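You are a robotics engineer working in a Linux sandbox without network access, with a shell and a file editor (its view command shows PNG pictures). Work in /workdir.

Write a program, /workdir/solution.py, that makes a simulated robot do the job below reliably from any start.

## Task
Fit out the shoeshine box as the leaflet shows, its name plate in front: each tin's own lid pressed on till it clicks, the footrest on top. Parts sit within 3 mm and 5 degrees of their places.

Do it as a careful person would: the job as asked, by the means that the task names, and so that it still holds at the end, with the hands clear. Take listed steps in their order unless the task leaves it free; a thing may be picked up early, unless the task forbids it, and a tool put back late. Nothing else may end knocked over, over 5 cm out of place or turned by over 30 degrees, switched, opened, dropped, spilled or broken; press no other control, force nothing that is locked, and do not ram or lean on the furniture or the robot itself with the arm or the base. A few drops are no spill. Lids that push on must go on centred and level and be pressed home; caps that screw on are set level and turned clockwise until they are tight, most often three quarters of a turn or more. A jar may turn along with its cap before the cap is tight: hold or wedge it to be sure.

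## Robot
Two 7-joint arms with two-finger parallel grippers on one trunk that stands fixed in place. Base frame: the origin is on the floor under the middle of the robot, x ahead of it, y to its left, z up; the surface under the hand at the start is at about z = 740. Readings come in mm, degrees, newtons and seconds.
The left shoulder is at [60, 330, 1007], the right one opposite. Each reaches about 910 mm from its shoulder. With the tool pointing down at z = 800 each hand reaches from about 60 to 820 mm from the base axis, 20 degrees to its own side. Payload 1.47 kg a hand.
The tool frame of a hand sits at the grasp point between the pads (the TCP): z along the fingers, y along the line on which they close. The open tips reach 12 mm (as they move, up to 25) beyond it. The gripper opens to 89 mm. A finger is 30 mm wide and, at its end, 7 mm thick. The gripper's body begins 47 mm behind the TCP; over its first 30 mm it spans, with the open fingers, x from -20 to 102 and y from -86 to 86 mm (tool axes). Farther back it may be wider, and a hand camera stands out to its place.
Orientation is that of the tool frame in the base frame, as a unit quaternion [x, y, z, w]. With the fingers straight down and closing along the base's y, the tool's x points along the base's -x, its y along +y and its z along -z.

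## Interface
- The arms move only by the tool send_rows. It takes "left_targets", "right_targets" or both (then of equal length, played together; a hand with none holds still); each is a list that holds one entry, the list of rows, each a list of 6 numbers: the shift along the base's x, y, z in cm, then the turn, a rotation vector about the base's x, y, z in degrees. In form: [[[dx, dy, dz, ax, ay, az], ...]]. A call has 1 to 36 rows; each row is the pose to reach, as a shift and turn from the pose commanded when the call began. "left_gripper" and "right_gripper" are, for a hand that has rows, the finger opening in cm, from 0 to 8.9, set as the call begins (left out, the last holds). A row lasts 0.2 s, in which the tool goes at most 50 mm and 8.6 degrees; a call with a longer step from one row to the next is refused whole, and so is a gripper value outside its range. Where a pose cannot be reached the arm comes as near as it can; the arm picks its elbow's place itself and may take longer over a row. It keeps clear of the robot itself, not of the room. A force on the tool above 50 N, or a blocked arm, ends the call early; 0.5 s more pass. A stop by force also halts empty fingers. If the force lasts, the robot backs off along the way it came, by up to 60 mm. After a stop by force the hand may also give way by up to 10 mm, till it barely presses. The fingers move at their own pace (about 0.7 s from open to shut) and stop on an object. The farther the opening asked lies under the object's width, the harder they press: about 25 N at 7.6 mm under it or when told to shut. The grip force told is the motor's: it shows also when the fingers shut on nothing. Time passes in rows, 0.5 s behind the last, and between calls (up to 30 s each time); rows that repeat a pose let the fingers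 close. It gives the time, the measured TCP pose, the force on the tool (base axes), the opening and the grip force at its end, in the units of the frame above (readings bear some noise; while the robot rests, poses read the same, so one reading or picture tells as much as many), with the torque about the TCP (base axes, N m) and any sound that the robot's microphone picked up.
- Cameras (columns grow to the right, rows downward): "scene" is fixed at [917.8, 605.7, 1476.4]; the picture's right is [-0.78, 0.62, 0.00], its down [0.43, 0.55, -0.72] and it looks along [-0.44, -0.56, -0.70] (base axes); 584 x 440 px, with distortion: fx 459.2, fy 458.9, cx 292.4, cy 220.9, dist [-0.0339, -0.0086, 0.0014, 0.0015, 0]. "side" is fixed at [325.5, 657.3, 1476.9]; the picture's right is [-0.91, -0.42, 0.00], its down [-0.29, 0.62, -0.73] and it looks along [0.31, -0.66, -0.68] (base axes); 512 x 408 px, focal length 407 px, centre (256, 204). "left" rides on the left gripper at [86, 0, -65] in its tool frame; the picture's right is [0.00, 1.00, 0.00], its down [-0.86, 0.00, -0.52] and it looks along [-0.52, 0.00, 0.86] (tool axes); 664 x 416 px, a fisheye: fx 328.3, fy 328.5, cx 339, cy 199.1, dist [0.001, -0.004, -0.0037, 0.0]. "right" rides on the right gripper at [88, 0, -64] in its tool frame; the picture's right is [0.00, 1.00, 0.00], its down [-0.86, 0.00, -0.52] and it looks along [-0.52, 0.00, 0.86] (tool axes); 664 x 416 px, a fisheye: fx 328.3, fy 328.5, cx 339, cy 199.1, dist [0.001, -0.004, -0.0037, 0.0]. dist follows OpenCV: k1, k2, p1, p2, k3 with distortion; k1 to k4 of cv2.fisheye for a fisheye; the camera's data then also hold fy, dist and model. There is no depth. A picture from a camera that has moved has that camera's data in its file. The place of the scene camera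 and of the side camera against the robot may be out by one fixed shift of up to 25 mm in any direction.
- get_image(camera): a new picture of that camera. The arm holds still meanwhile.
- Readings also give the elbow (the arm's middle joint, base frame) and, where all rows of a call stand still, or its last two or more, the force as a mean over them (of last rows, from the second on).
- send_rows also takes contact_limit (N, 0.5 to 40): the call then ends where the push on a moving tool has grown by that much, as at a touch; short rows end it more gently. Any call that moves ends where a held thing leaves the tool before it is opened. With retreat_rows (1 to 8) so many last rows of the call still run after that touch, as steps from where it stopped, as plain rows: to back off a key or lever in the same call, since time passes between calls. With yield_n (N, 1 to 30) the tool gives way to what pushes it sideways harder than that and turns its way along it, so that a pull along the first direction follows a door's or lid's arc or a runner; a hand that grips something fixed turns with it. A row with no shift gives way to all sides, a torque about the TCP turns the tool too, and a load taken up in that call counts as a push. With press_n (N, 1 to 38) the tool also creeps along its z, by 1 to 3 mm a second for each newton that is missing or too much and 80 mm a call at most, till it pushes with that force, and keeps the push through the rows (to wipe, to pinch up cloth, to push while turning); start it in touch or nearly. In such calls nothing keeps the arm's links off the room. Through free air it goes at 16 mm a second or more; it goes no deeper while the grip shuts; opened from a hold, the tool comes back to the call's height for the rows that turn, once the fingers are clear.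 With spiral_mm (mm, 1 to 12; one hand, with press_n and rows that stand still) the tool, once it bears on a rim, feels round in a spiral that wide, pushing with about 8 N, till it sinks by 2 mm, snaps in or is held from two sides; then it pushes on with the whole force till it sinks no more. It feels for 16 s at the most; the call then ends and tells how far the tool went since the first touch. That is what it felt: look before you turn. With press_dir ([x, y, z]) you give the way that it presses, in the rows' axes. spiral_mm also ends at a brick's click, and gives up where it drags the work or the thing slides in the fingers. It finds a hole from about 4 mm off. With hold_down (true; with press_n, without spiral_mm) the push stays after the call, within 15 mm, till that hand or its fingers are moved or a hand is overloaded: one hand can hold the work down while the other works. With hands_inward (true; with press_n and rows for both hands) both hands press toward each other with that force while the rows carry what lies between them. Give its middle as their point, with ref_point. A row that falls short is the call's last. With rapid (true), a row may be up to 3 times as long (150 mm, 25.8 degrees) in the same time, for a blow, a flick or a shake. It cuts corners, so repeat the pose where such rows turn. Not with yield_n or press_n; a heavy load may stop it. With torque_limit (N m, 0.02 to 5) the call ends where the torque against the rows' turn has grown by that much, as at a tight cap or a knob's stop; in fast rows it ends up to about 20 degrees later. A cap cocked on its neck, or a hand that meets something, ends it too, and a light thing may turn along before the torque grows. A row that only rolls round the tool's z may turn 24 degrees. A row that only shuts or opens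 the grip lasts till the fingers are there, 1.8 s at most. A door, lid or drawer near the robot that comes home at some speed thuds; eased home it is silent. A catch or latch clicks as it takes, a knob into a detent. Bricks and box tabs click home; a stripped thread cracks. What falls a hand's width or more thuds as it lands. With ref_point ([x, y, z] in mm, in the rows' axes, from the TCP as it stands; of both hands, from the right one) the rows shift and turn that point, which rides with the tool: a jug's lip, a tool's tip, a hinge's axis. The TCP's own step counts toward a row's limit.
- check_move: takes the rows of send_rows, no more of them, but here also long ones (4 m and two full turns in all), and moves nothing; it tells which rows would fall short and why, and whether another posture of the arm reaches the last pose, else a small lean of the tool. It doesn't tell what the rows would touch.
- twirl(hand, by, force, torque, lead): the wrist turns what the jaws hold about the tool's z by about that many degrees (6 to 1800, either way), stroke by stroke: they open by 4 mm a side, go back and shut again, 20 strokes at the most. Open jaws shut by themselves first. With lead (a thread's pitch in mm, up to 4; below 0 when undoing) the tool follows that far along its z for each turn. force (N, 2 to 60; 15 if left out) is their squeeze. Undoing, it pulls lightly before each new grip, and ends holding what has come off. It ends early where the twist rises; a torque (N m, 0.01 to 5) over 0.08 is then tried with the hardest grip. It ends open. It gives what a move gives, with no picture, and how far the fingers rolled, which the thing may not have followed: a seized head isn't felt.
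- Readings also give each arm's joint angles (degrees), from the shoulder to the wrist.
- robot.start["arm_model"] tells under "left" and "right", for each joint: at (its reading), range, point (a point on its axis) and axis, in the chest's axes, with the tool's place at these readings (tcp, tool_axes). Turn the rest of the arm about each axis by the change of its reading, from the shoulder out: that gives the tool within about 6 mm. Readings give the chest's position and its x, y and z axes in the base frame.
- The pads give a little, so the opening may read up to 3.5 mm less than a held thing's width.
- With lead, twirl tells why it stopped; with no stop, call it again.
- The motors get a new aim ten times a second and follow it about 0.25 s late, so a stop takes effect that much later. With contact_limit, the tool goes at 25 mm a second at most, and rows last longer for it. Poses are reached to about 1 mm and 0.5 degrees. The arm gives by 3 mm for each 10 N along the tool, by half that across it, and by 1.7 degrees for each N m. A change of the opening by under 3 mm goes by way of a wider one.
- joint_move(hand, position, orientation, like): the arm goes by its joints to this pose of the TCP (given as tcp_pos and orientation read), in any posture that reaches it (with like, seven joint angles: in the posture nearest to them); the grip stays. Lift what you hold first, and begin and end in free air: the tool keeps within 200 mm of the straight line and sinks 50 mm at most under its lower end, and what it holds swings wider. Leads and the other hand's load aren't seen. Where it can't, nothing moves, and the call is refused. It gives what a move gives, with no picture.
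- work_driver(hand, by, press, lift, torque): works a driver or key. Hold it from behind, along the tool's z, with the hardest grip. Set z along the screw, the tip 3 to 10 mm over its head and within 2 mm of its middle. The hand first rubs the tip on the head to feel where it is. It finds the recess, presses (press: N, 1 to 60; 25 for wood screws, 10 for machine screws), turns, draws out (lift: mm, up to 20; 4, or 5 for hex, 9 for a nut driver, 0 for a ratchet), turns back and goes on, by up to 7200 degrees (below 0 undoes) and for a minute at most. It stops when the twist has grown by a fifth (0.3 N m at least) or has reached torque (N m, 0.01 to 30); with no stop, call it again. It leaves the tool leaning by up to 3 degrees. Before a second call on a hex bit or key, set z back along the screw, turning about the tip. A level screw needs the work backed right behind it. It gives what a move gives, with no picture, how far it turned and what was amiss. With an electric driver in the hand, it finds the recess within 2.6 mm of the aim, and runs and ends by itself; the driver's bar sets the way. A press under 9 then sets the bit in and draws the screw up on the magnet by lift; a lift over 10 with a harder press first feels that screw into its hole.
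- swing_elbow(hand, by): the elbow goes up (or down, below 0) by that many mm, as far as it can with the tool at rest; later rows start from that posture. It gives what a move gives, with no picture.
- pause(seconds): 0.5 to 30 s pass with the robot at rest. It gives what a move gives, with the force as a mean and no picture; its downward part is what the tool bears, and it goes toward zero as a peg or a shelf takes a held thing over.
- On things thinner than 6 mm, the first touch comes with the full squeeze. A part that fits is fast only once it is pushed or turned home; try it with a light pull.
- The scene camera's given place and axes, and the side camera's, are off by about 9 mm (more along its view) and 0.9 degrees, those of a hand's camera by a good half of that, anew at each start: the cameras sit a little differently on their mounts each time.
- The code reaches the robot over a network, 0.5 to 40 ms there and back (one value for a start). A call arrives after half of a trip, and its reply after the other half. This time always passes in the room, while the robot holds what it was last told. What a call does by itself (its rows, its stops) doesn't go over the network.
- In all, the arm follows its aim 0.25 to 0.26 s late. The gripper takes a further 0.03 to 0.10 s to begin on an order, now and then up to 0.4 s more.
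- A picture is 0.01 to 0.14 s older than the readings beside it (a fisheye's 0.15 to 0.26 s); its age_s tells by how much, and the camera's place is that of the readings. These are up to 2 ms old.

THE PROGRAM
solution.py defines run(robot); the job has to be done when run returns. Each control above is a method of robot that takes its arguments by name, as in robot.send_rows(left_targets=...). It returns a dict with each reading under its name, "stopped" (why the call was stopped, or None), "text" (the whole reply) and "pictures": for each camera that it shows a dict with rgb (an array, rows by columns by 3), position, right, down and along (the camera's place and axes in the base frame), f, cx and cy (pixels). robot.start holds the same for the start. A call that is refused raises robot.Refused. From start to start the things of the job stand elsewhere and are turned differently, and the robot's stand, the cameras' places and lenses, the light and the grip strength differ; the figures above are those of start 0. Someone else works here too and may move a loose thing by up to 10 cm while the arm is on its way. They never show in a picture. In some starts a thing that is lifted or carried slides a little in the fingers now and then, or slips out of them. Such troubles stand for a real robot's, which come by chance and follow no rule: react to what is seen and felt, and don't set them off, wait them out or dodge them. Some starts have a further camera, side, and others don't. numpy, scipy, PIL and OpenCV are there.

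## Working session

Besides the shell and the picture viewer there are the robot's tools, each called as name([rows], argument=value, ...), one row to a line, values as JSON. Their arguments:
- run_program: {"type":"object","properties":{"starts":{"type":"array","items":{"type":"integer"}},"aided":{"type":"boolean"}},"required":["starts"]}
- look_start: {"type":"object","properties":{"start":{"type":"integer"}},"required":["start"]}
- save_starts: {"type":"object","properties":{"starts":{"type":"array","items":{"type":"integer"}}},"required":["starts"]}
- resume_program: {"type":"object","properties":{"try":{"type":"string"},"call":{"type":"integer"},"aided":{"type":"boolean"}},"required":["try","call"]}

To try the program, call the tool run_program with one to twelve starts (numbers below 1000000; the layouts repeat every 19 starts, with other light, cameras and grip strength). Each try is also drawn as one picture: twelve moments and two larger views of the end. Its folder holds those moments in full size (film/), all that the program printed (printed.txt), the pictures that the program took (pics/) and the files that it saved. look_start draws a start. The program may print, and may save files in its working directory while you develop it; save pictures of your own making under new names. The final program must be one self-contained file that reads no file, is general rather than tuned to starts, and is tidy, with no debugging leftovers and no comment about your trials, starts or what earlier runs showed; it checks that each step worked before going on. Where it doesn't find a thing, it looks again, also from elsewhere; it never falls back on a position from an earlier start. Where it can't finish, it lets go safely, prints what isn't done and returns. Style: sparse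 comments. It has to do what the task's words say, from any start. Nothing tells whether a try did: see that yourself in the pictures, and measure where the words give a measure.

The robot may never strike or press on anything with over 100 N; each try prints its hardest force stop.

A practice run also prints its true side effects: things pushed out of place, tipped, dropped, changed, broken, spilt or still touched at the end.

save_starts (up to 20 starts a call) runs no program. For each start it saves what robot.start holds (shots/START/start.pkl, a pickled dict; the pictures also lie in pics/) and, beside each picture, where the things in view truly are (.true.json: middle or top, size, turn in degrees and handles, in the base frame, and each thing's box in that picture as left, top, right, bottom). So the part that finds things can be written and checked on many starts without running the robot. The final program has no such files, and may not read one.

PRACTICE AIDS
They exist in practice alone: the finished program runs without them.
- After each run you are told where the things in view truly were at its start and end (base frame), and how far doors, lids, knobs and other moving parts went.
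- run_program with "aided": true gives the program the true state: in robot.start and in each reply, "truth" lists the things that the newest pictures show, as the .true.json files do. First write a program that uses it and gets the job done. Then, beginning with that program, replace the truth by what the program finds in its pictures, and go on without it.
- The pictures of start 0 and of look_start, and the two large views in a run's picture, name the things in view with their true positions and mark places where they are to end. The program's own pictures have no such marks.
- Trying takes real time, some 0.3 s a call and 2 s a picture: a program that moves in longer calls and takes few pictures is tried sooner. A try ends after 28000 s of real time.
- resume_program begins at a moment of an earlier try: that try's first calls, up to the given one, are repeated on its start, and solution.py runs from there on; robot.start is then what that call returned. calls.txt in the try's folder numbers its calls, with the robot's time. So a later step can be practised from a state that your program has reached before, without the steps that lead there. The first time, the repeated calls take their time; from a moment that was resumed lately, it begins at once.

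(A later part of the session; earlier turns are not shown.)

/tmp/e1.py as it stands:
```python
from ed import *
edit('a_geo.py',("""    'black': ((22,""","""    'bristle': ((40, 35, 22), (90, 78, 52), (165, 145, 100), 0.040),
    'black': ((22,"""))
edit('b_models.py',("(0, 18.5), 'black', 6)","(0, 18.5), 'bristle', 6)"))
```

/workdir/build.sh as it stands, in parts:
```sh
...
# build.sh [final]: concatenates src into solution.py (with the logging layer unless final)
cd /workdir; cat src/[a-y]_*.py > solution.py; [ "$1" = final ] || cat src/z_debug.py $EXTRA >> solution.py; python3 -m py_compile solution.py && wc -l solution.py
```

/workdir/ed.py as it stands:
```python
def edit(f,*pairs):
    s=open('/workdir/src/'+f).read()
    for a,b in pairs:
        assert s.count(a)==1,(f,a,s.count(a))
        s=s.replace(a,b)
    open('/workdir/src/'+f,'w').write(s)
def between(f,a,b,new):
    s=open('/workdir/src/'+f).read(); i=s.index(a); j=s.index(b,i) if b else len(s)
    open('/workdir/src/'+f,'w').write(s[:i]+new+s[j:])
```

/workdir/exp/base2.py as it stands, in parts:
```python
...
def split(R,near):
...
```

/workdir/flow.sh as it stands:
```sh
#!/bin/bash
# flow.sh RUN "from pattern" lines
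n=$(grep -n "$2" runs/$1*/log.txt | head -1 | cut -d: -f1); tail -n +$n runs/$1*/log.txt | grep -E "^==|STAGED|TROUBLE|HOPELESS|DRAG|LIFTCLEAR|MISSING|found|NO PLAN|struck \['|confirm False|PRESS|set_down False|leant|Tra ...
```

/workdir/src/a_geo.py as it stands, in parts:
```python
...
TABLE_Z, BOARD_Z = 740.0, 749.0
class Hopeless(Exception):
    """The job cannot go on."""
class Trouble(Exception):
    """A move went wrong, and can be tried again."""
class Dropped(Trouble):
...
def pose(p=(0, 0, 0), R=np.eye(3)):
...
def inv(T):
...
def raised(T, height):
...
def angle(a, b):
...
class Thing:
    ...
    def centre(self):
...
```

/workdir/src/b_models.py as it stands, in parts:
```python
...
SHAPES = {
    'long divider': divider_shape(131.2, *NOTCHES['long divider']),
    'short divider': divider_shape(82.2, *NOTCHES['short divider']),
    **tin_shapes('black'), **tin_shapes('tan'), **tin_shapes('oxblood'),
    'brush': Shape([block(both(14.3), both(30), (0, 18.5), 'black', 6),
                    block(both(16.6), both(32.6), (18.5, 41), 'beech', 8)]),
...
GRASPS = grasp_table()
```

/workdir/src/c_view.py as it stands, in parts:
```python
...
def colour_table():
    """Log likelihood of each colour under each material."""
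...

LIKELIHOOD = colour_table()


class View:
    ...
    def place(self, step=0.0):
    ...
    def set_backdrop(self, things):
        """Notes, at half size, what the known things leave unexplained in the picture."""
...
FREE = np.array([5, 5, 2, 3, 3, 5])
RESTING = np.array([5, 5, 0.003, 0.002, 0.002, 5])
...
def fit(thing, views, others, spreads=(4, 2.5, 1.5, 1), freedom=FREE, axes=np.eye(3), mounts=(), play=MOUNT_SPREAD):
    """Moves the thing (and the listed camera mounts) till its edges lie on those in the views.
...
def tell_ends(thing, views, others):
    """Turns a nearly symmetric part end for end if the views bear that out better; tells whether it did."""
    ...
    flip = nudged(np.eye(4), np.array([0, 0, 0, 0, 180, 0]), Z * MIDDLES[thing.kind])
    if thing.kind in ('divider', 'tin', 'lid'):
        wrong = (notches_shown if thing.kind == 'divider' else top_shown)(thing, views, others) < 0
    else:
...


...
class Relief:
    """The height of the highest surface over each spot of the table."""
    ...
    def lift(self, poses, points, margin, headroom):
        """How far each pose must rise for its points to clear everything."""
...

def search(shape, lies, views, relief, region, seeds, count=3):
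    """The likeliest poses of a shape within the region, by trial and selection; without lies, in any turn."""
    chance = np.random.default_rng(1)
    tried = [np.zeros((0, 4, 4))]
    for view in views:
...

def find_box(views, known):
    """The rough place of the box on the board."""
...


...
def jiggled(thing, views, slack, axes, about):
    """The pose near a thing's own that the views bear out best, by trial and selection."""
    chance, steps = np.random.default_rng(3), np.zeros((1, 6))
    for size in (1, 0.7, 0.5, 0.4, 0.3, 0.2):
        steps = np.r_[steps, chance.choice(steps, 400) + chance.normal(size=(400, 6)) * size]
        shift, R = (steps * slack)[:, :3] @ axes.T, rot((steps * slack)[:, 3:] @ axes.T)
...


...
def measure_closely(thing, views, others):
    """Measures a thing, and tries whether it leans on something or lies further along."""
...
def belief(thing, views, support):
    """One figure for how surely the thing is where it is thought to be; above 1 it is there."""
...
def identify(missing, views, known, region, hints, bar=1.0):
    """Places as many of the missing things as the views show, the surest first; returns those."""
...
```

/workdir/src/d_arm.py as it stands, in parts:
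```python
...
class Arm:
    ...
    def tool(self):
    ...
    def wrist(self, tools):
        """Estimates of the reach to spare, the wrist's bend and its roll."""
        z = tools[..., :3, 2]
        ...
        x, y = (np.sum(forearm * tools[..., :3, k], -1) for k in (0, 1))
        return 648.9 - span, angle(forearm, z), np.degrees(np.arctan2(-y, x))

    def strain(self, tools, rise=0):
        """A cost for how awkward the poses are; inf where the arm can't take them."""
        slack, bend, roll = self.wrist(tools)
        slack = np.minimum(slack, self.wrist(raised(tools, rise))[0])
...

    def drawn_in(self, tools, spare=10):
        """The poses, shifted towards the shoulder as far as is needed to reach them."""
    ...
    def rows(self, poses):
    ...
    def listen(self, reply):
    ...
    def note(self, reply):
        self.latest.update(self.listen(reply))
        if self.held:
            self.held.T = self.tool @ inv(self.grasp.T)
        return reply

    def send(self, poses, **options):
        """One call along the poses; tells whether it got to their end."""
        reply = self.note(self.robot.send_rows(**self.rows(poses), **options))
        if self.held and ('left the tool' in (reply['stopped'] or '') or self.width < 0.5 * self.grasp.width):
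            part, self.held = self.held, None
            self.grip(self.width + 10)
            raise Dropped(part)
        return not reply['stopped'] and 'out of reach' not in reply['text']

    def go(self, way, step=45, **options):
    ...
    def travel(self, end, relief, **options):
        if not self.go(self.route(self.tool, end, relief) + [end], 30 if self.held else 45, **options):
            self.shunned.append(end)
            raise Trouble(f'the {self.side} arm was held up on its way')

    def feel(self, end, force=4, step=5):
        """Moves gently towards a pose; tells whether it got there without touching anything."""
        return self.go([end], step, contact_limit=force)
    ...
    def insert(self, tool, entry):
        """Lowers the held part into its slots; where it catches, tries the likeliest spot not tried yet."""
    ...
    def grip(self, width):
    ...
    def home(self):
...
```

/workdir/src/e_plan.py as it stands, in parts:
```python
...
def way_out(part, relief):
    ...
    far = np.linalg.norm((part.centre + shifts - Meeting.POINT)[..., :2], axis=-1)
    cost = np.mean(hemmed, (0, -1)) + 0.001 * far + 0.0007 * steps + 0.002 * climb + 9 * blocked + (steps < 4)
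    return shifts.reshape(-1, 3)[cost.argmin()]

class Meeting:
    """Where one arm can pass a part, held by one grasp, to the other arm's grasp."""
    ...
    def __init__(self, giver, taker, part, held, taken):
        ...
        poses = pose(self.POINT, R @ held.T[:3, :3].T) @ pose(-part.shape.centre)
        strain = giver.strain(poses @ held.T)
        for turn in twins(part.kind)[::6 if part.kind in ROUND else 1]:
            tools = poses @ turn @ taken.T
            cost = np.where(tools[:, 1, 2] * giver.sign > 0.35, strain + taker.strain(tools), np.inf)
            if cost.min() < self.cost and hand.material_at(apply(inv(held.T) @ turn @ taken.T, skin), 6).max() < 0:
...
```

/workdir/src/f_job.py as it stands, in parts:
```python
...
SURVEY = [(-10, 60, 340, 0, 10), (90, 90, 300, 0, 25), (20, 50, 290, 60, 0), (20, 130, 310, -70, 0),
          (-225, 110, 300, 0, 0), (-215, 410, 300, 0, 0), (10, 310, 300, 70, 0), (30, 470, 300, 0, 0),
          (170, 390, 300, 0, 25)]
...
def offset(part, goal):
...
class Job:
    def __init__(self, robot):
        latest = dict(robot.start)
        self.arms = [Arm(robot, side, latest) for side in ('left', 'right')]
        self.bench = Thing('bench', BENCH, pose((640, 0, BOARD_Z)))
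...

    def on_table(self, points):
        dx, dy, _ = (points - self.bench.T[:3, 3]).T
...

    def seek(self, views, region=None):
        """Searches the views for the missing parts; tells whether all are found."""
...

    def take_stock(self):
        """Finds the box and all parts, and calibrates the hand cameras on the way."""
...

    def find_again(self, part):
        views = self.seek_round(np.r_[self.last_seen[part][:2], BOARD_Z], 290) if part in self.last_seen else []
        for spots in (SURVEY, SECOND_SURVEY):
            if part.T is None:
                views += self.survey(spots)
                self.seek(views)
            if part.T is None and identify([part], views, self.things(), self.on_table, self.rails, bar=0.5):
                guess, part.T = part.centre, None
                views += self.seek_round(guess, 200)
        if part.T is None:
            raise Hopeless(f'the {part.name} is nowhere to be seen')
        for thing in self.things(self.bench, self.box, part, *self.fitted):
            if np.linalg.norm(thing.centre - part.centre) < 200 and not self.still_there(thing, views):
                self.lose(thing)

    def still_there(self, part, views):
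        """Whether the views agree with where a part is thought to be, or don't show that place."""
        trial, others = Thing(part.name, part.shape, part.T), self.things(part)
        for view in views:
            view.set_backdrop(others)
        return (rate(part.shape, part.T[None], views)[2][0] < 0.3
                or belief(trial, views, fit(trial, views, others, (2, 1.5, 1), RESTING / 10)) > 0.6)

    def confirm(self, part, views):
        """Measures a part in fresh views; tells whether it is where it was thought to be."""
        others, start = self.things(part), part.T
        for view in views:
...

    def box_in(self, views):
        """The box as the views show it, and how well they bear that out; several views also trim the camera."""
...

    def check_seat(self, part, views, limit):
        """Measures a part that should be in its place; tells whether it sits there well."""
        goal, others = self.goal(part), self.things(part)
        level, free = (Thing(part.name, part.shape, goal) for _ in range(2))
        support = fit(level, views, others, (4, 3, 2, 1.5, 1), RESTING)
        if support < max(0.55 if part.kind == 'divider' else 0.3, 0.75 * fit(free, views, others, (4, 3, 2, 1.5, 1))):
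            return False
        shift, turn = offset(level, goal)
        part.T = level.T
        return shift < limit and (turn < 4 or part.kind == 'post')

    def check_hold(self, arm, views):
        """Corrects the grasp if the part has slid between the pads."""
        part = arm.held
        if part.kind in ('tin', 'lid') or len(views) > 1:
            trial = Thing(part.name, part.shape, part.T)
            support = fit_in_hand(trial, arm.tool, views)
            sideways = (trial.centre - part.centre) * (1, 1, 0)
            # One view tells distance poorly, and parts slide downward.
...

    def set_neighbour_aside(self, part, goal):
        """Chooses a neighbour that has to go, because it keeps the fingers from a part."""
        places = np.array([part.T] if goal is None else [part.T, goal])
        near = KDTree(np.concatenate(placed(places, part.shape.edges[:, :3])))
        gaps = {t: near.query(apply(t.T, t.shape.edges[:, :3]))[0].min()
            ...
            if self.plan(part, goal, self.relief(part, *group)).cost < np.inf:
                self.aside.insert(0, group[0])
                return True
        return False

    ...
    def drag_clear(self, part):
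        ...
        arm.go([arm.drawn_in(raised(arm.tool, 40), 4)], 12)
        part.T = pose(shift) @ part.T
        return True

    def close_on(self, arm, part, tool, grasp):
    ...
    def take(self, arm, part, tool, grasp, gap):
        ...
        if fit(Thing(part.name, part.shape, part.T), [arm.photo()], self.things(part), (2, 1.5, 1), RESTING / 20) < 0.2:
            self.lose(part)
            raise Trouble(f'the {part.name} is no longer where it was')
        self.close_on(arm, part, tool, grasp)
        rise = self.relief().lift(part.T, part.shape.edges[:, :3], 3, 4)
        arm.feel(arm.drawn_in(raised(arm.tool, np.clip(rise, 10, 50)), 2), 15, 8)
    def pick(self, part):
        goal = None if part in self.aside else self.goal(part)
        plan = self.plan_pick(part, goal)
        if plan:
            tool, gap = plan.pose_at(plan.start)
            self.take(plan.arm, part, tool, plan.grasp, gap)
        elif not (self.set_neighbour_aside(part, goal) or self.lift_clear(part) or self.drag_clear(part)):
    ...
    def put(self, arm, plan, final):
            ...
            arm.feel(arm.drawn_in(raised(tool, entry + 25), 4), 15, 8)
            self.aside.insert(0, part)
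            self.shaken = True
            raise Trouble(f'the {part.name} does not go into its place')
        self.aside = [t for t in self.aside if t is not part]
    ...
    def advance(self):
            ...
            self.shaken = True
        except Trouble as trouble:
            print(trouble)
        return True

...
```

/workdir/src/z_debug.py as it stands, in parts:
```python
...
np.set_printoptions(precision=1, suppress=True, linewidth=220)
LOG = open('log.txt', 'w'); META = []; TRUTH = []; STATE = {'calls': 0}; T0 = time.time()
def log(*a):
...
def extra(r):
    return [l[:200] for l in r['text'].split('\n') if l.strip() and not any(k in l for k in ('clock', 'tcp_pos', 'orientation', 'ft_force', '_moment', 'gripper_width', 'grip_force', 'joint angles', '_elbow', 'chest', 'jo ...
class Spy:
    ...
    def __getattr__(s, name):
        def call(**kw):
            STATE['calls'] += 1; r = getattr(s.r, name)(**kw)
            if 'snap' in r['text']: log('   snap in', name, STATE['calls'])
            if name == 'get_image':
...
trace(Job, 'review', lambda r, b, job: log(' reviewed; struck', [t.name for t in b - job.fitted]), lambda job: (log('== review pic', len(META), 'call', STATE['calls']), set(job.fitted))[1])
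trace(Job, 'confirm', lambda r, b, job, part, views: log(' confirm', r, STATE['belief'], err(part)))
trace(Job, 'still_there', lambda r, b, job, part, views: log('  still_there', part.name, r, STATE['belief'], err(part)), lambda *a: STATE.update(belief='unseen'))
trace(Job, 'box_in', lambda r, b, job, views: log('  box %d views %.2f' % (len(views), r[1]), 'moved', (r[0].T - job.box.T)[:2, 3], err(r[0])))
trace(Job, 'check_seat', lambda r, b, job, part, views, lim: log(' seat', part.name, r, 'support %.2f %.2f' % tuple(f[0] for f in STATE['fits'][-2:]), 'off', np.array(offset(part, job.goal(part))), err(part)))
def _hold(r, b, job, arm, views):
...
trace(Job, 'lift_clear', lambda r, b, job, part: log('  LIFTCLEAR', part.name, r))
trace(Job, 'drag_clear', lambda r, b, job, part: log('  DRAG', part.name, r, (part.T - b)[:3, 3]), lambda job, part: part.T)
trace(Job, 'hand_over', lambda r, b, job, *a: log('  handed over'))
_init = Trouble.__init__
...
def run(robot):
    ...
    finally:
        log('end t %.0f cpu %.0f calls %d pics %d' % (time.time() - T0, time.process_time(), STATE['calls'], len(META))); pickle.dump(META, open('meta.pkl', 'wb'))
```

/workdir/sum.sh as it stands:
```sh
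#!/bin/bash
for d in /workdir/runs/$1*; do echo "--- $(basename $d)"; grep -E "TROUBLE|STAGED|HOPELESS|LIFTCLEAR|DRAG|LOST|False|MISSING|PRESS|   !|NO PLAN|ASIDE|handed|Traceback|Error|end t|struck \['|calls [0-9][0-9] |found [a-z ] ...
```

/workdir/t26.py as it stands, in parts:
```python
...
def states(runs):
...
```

```bash
cd /workdir && cat o1.txt o2.txt | cut -d' ' -f1 | sort | uniq -c; pgrep -f t33 | wc -l; cat o1.txt o2.txt | grep -v "^ok" | cut -c1-130; cat o1.txt o2.txt | grep "^ok" | grep -E " 1\.[01][0-9] " | cut -c1-130
```

```text
      2 MISS
      4 WEAK
      4 WRONG
    123 ok
2
MISS 024_start79 post 332 0.53 err [ -64.71 -134.26  -33.72] tilt 88.5/0 yaw 3.5 t 13
WEAK 024_start81 post 328 0.89 err [-0.67  0.03 -0.  ] tilt 90.0/90 t 11
WRONG 025_start83 short divider 46 1.52 err [ 6.69 -0.44  0.18] tilt 1.3/1 yaw 0.1 t 11
WEAK 025_start83 brush 275 0.91 err [-3.1  -1.11 -0.49] tilt 0.0/0 yaw 6.1 t 9
WEAK 025_start84 tan tin 212 0.69 err [-1.03  1.03 -0.05] tilt 90.0/90 t 12
MISS 025_start84 brush 463 0.55 err [-5.6  -9.94  2.85] tilt 73.1/90 t 11
WRONG 025_start84 post 601 1.50 err [-0.77 19.91  0.16] tilt 89.1/91 t 9
WRONG 024_start76 tan lid 181 1.46 err [-0.42 -1.05 -7.  ] tilt 0.0/16 t 7
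WRONG 024_start78 long divider 25 1.67 err [0.27 4.83 0.82] tilt 27.8/28 t 9
WEAK 025_start83 black lid 167 0.80 err [-0.61 -1.3   0.88] tilt 94.5/85 t 9
ok  024_start77 brush 243 1.12 err [ 0.05 -0.19 -1.87] tilt 11.6/14 t 8
ok  024_start78 brush 260 1.13 err [ 0.22 -0.19  0.24] tilt 1.4/0 yaw -0.6 t 7
ok  024_start79 brush 242 1.12 err [-0.66  0.37 -0.5 ] tilt 0.0/0 yaw -0.7 t 9
ok  025_start83 tan lid 221 1.12 err [-1.87 -0.33  0.3 ] tilt 180.0/180 t 8
ok  025_start84 bottle 553 1.56 err [0.09 1.13 0.52] tilt 55.9/57 t 9
ok  024_start79 oxblood tin 134 1.15 err [ 0.21  0.74 -0.05] tilt 90.0/90 t 11
ok  024_start81 brush 249 1.03 err [-1.84 -0.94 -0.4 ] tilt 90.0/90 t 10
ok  024_start81 post 374 1.89 err [-0.31  1.14 -0.  ] tilt 90.0/90 t 9
ok  025_start83 post 354 1.13 err [ 0.08 -0.79  0.02] tilt 0.0/0 yaw 2.2 t 8
```

```bash
cd /workdir && sleep 45; cat o1.txt o2.txt > base.txt; wc -l base.txt; (grep -v "^ok" base.txt; grep "^ok" base.txt | grep -E " 1\.[01][0-9] err") | sed -E 's/^[A-Za-z]+ +//' > hard.txt; wc -l hard.txt; PYTHONPATH=. python3 /tmp/e1.py; cat > bench.sh <<'E'
#!/bin/bash
export OMP_NUM_THREADS=1; cd /workdir; python3 t33.py 0 2 $1 > o1.txt 2>&1 & python3 t33.py 1 2 $1 > o2.txt 2>&1; wait; cat o1.txt o2.txt | sort -k2 | cut -c1-120 | if [ -n "$1" ]; then cat; else grep -v "^ok"; fi
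E
chmod +x bench.sh; ./bench.sh hard
```

```text
135 base.txt
17 hard.txt
ok  024_start77 brush 243 1.12 err [ 0.03 -0.19 -1.87] tilt 11.6/14 t 10
ok  024_start78 brush 260 1.16 err [ 0.03  0.14 -0.5 ] tilt 0.0/0 yaw -0.4 t 7
ok  024_start79 brush 242 1.13 err [-0.66  0.39 -0.5 ] tilt 0.0/0 yaw -0.7 t 8
ok  024_start79 oxblood tin 134 1.15 err [ 0.21  0.74 -0.05] tilt 90.0/90 t 9
ok  024_start81 brush 249 1.18 err [-1.84 -0.91 -0.4 ] tilt 90.0/90 t 10
ok  025_start83 brush 275 1.43 err [-0.89 -0.37 -0.49] tilt 0.0/0 yaw 0.8 t 8
ok  025_start83 post 354 1.13 err [ 0.08 -0.79  0.02] tilt 0.0/0 yaw 2.2 t 10
ok  025_start83 short divider 46 1.77 err [-0.45 -0.46  0.33] tilt 1.3/1 yaw 0.1 t 9
ok  025_start83 tan lid 221 1.12 err [-1.87 -0.33  0.3 ] tilt 180.0/180 t 10
ok  025_start84 brush 463 1.11 err [-1.04  0.54 -0.4 ] tilt 90.0/90 t 9
WRONG 024_start76 tan lid 181 1.46 err [-0.42 -1.05 -7.  ] tilt 0.0/16 t 8
WRONG 024_start78 long divider 25 1.67 err [0.27 4.83 0.82] tilt 27.8/28 t 11
MISS 024_start79 post 332 0.53 err [ -64.71 -134.16  -33.74] tilt 88.4/0 yaw 3.6 t 9
WEAK 024_start81 post 328 0.89 err [-0.67  0.03 -0.  ] tilt 90.0/90 t 9
WEAK 025_start83 black lid 167 0.80 err [-0.61 -1.3   0.88] tilt 94.5/85 t 9
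WRONG 025_start84 post 601 1.50 err [-0.77 19.91  0.16] tilt 89.1/91 t 11
WEAK 025_start84 tan tin 212 0.69 err [-1.03  1.03 -0.05] tilt 90.0/90 t 10
```

```bash
cd /workdir && cat > /tmp/e1.py <<'E'
from ed import *
# ---- arm
edit('d_arm.py',
('''        self.latest.update(self.listen(reply))
        if self.held:
            self.held.T = self.tool @ inv(self.grasp.T)
        return reply

    def send(self, poses, **options):
        """One call along the poses; tells whether it got to their end."""
        reply = self.note(self.robot.send_rows(**self.rows(poses), **options))
        if self.held and ('left the tool' in (reply['stopped'] or '') or self.width < 0.5 * self.grasp.width):
            part, self.held = self.held, None
            self.grip(self.width + 10)
            raise Dropped(part)
        return not''','''        self.latest.update(self.listen(reply))
        if self.held:
            self.held.T = self.tool @ inv(self.grasp.T)
            if 'left the tool' in (reply['stopped'] or '') or self.width < 0.5 * self.grasp.width:
                part, self.held = self.held, None
                self.grip(self.width + 10)
                raise Dropped(part)
        return reply

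    def send(self, poses, **options):
        """One call along the poses; tells whether it got to their end."""
        reply = self.note(self.robot.send_rows(**self.rows(poses), **options))
        return not'''),
('''            self.shunned.append(end)
            raise Trouble(f'the {self.side} arm was held up on its way')
''','''            self.shunned.append(end)
            self.go([self.drawn_in(raised(self.tool, max(self.rest[2, 3] - self.tool[2, 3], 0)), 4)], 20)
            self.home()
            raise Trouble(f'the {self.side} arm was held up on its way')
'''),
('''        """Estimates of the reach to spare, the wrist's bend and its roll."""''','''        """Estimates of the reach to spare, the wrist's bend, its roll, and how far the bend points from downward."""'''),
('''        return 648.9 - span, angle(forearm, z), np.degrees(np.arctan2(-y, x))''','''        sway = angle(np.cross(forearm, z), np.cross(Z, forearm))
        return 648.9 - span, angle(forearm, z), np.degrees(np.arctan2(-y, x)), sway'''),
("slack, bend, roll = self.wrist(tools)","slack, bend, roll, _ = self.wrist(tools)"),
)
edit('e_plan.py',
("""        strain = giver.strain(poses @ held.T)
""","""
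        def strain(arm, tools):
            return arm.strain(tools) + (arm.wrist(tools)[3] / 90) ** 4

        giving = strain(giver, poses @ held.T)
"""),
("strain + taker.strain(tools), np.inf)","giving + strain(taker, tools), np.inf)"),
(" + 0.002 * climb + 9 * blocked + (steps < 4)\n    return shifts.reshape(-1, 3)[cost.argmin()]",
 " + 0.0002 * part.shape.radius * climb\n    return shifts.reshape(-1, 3)[np.argmin(cost + (steps < 4) + 9 * blocked)]"))
# ---- views
edit('c_view.py',
("""    if thing.kind in ('divider', 'tin', 'lid'):
        wrong""","""    # A tin on edge mirrors the wood, so there its bands have to tell.
    if thing.kind in ('divider', 'lid') or thing.kind == 'tin' and abs(thing.T[2, 2]) > 0.5:
        wrong"""),
("""    chance = np.random.default_rng(1)
    tried =""","""    tried ="""),
("""def search(shape,""","""def search(shape,"""),
)
s=open('/workdir/src/c_view.py').read(); a=s.index('def search('); b=s.index('def find_box(')
s=s[:a]+s[a:b].replace('chance.','CHANCE.')+s[b:]
s=s.replace("LIKELIHOOD = colour_table()\n","LIKELIHOOD, CHANCE = colour_table(), np.random.default_rng(1)\n")
s=s.replace("""    chance, steps = np.random.default_rng(3), np.zeros((1, 6))
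""","""    steps = np.zeros((1, 6))
""").replace("steps = np.r_[steps, chance.choice(steps, 400) + chance.normal(size=(400, 6)) * size]","steps = np.r_[steps, CHANCE.choice(steps, 400) + CHANCE.normal(size=(400, 6)) * size]")
open('/workdir/src/c_view.py','w').write(s)
# ---- job
between('f_job.py','    def seek(self, views','    def take_stock(','''    def seek(self, views, near=None, bar=1.0):
        """Searches the views for the missing parts, near a point or all over; tells whether all are found."""
        def region(points):
            dx, dy, _ = (points - self.bench.T[:3, 3]).T
            close = near is None or np.linalg.norm((points - near)[:, :2], axis=1) < 170
            return close & (abs(dy) < 585) & (dx > -440) & (dx < 330)

        missing = [t for t in self.seats if t.T is None]
        return len(identify(missing, views, self.things(), region, self.rails, bar)) == len(missing)

''')
between('f_job.py','    def on_table(self','    def seek(self','')
between('f_job.py','    def find_again(','    def still_there(','''    def find_again(self, part):
        """Searches where a part went missing and then all over; a weak lead gets a closer look."""
        spot = self.last_seen.get(part, self.box.centre) * (1, 1, 0) + Z * BOARD_Z
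        for spots, bar in ((None, 0.95), (SURVEY, 0.9), (SECOND_SURVEY, 0.9), (None, 0.75)):
            near = None if spots else spot
            views = self.survey(spots) if spots else self.look_round(self.nearest_arm(spot), spot, 300 * bar)
            self.seek(views, near)
            missing = [t for t in self.seats if t.T is None]
            if part in missing:
                self.seek(views, near, 0.5)
                for lead in (t for t in missing if t.T is not None):
                    guess = lead.centre
                    close = self.look_round(self.nearest_arm(guess), guess, 170 + 0.8 * lead.shape.radius)
                    if not self.confirm(lead, close, bar):
                        lead.T = None
                        self.seek(close, guess)
            if part.T is not None:
                break
        else:
            raise Hopeless(f'the {part.name} is nowhere to be seen')
        for thing in self.things(self.bench, self.box, part):
            reach = 35 if thing in self.fitted else 200
            if np.linalg.norm(thing.centre - part.centre) < reach and not self.still_there(thing, views):
                self.lose(thing)

''')
between('f_job.py','    def confirm(','    def box_in(','''    def confirm(self, part, views, bar=0.8):
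        """Measures a part in fresh views; tells whether it is where it was thought to be."""
        others, start = self.things(part), part.T
        for view in views:
            view.set_backdrop(others)
        score = belief(part, views, measure_closely(part, views, others))
        if tell_ends(part, views, others):
            score = belief(part, views, measure_closely(part, views, others))
        if score < bar:
            part.T = start
        return score >= bar

''')
between('f_job.py','    def check_seat(','    def check_hold(','''    def check_seat(self, part, views, limit):
        """Measures a part that should be in its place; tells whether it sits there well."""
        goal, others = self.goal(part), self.things(part)

        def fitted(start, freedom):
            trial = Thing(part.name, part.shape, start)
            return fit(trial, views, others, (4, 3, 2, 1.5, 1), freedom), trial

        # A divider beside its slots has one face just where the other belongs.
        beside = (0, -6.5, 6.5) if part.kind == 'divider' else (0,)
        support, level = max((fitted(goal @ pose(X * x), RESTING) for x in beside), key=lambda result: result[0])
        if support < max(0.55 if part.kind == 'divider' else 0.3, 0.75 * fitted(goal, FREE)[0]):
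            return False
        shift, turn = offset(level, goal)
        part.T = level.T
        return shift < limit and (turn < 4 or part.kind == 'post')

''')
edit('f_job.py',
("""        part.T = pose(shift) @ part.T
        return True
""","""        self.lose(part)
        self.shaken = True
        return True
"""),
("""        goal = None if part in self.aside else self.goal(part)
        plan = self.plan_pick(part, goal)
""","""        goal = None if part in self.aside else self.goal(part)
        if self.uncover(part, goal):
            return
        plan = self.plan_pick(part, goal)
"""),
("""    def set_neighbour_aside(self, part, goal):
        \"\"\"Chooses a neighbour that has to go, because it keeps the fingers from a part.\"\"\"
        places = np.array([part.T] if goal is None else [part.T, goal])
""","""    def set_aside(self, part):
        self.aside.insert(0, part)
        self.fitted.discard(part)
        return True

    def uncover(self, part, goal):
        \"\"\"Chooses a part that has to go, because it lies on this one or in its place.\"\"\"
        places = np.array([part.T] if goal is None else [part.T, goal])
        covers = [t for t in self.things(part, self.bench, self.box, *self.aside)
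                  if Relief([t]).lift(places, part.shape.edges[:, :3], -3, 0).max() > 4]
        return covers and self.set_aside(max(covers, key=lambda t: t.centre[2]))

    def set_neighbour_aside(self, part, goal):
        \"\"\"Chooses a neighbour that has to go, because it keeps the fingers from a part.\"\"\"
        places = np.array([part.T] if goal is None else [part.T, goal])
"""),
("""                self.aside.insert(0, group[0])
                return True
""","""                return self.set_aside(group[0])
"""),
("""            self.aside.insert(0, part)
            self.shaken = True
            raise""","""            self.set_aside(part)
            self.shaken = True
            raise"""),
("""        except Trouble as trouble:
            print(trouble)
        return True""","""        except (Trouble, self.robot.Refused) as trouble:
            print(trouble)
        return True"""),
("""        latest = dict(robot.start)
""","""        self.robot, latest = robot, dict(robot.start)
"""))
edit('z_debug.py',("lambda r, b, job, part, views: log(' confirm'","lambda r, b, job, part, views, *a: log(' confirm'"),
("trace(Job, 'drag_clear', lambda r, b, job, part: log('  DRAG', part.name, r, (part.T - b)[:3, 3]), lambda job, part: part.T)",
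 "trace(Job, 'drag_clear', lambda r, b, job, part: log('  DRAG', part.name, r))\ntrace(None, 'way_out', lambda r, b, *a: log('  DRAG by', r))\ntrace(Job, 'uncover', lambda r, b, job, *a: r and log('  UNCOVER', job.aside[0].name))"),
("'support %.2f %.2f' % tuple(f[0] for f in STATE['fits'][-2:])","'support %.2f %.2f' % (max(f[0] for f in STATE['fits'][-4 if part.kind == 'divider' else -2:-1]), STATE['fits'][-1][0])"),
("            if 'snap' in r['text']","            for h in ('left', 'right'):\n                if h + '_elbow' in r: PATH.append((STATE['calls'], h, *r[h + '_joint angles'], *r[h + '_elbow'], *r[h + '_tcp_pos']))\n            if 'snap' in r['text']"),
("META = []; ","META = []; PATH = []; "),
("pickle.dump(META, open('meta.pkl', 'wb'))","pickle.dump(META, open('meta.pkl', 'wb')); pickle.dump(PATH, open('path.pkl', 'wb'))"),
("'mean force', ","'mean force', 'hardest press', "),
("trace(Job, 'hand_over', lambda r, b, job, *a: log('  handed over'))","trace(Job, 'hand_over', lambda r, b, job, *a: log('  handed over', *[J(a) for a in job.arms]))"))
E
PYTHONPATH=. python3 /tmp/e1.py; sed -i 's/DRAG|LIFTCLEAR|MISSING/DRAG|UNCOVER|LIFTCLEAR|MISSING/' flow.sh; sed -i 's/LIFTCLEAR|DRAG|/LIFTCLEAR|DRAG|UNCOVER|/' sum.sh; ./build.sh; OMP_NUM_THREADS=1 python3 t32.py
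cat > t34.py <<'E'
"""false covers in the normal flow? and meeting poses"""
exec(open('/workdir/t26.py').read().split("if __name__")[0])
for run,k,S,i,b in states(sys.argv[1:]):
    p=S[i]; job=job_of(S,i)
    if job.uncover(p,job.goal(p)): print(run,k,p.name,'covered by',job.aside[0].name,p.centre.round(),job.aside[0].centre.round())
job=job_of(S,i); p=Thing('tan tin',SHAPES['tan tin']); G=GRASPS['tan tin']
a=[g for g in G if g.T[2,2]>.999][0]; b=[g for g in G if g.T[2,2]<-.999][0]
for gv,tk in (job.arms,job.arms[::-1]):
    m=Meeting(gv,tk,p,a,b); print(m.cost,(m.T@a.T)[:3,2],np.round(gv.wrist(m.T@a.T)),np.round(tk.wrist(m.T@m.turn@b.T)))
p=Thing('short divider',SHAPES['short divider']); G=GRASPS['short divider']
a=[g for g in G if g.width==40][0]; b=[g for g in G if g.T[2,2]<-.999 and g.T[1,3]==0][0]
for gv,tk in (job.arms,job.arms[::-1]):
    m=Meeting(gv,tk,p,a,b); print(m.cost,m.cost<np.inf and ((m.T@a.T)[:3,2],np.round(gv.wrist(m.T@a.T)),np.round(tk.wrist(m.T@m.turn@b.T))))
E
OMP_NUM_THREADS=1 python3 t34.py 023_start70 023_start71 023_start72 023_start73 023_start74 023_start75 024_start76 024_start79 024_start80 024_start81 017_start58 017_start61 017_start62 017_start68 018_start67 016_start57 016_start60 016_start65
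```

```text
2102 solution.py
long divider [ 727. -169.  759.] table inf rough inf 0 out [19.87 16.77  0.  ] t 0.2
long divider [ 746. -153.  759.] table inf rough inf 0 out [-0.25 82.    0.  ] t 0.2
tan lid [ 568. -185.  777.] table inf rough inf 0 out [ 1.25 13.94  0.  ] t 0.2
tan tin [ 574. -168.  767.] table inf rough 7.3 3 out [2.55 7.58 0.  ] t 0.2
inf [[-0.71  0.    0.71 -5.23]
 [ 0.    1.    0.    0.  ]
 [-0.71  0.   -0.71 28.45]
 [ 0.    0.    0.    1.  ]] <__main__.Stances object at 0x7f025544fad0>
9.196408315906801 [ 0. -1. -0.] [295.  84. -38.  97.] [295.  85. -52.  97.]
9.196409844533026 [ 0.  1. -0.] [295.  84.  38.  97.] [295.  85.  52.  97.]
inf False
inf False
```

```bash
cd /workdir && wc -l src/*.py && cat build.sh && ls runs 2>/dev/null | tail -5; ls
```

```text
   264 src/a_geo.py
   200 src/b_models.py
   578 src/c_view.py
   225 src/d_arm.py
   165 src/e_plan.py
   574 src/f_job.py
    96 src/z_debug.py
  2102 total
#!/bin/bash
# build.sh [final]: concatenates src into solution.py (with the logging layer unless final)
cd /workdir; cat src/[a-y]_*.py > solution.py; [ "$1" = final ] || cat src/z_debug.py $EXTRA >> solution.py; python3 -m py_compile solution.py && wc -l solution.py
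024_start81
025_start82
025_start83
025_start84
025_start85
__pycache__
at.py
base.txt
bench.sh
brief.sh
build.sh
calib.pkl
calib0.py
cam.py
colours.pkl
crop.py
dev.py
ed.py
exp
fix003.npy
flow.sh
found19.pkl
found20.pkl
found21.pkl
found22.pkl
found23.pkl
found24.pkl
found25.pkl
found26.pkl
found27.pkl
found28.pkl
found29.pkl
found30.pkl
found31.pkl
found32.pkl
found33.pkl
found34.pkl
found35.pkl
found36.pkl
found37.pkl
hard.txt
hist.py
meas.py
mont.py
o1.txt
o2.txt
odd.sh
pics
pp.sh
runs
shots
show.py
solution.py
src
start0
sum.sh
t1.py
t10.py
t11.py
t12.py
t13.py
t14.py
t15.py
t16.py
t17.py
t18.py
t19.py
t2.py
t20.py
t21.py
t22.py
t23.py
t24.py
t25.py
t26.py
t27.py
t28.py
t29.py
t3.py
t30.py
t31.py
t32.py
t33.py
t34.py
t4.py
t5.py
t6.py
t7.py
t8.py
t9.py
tools_truth.py
v
```

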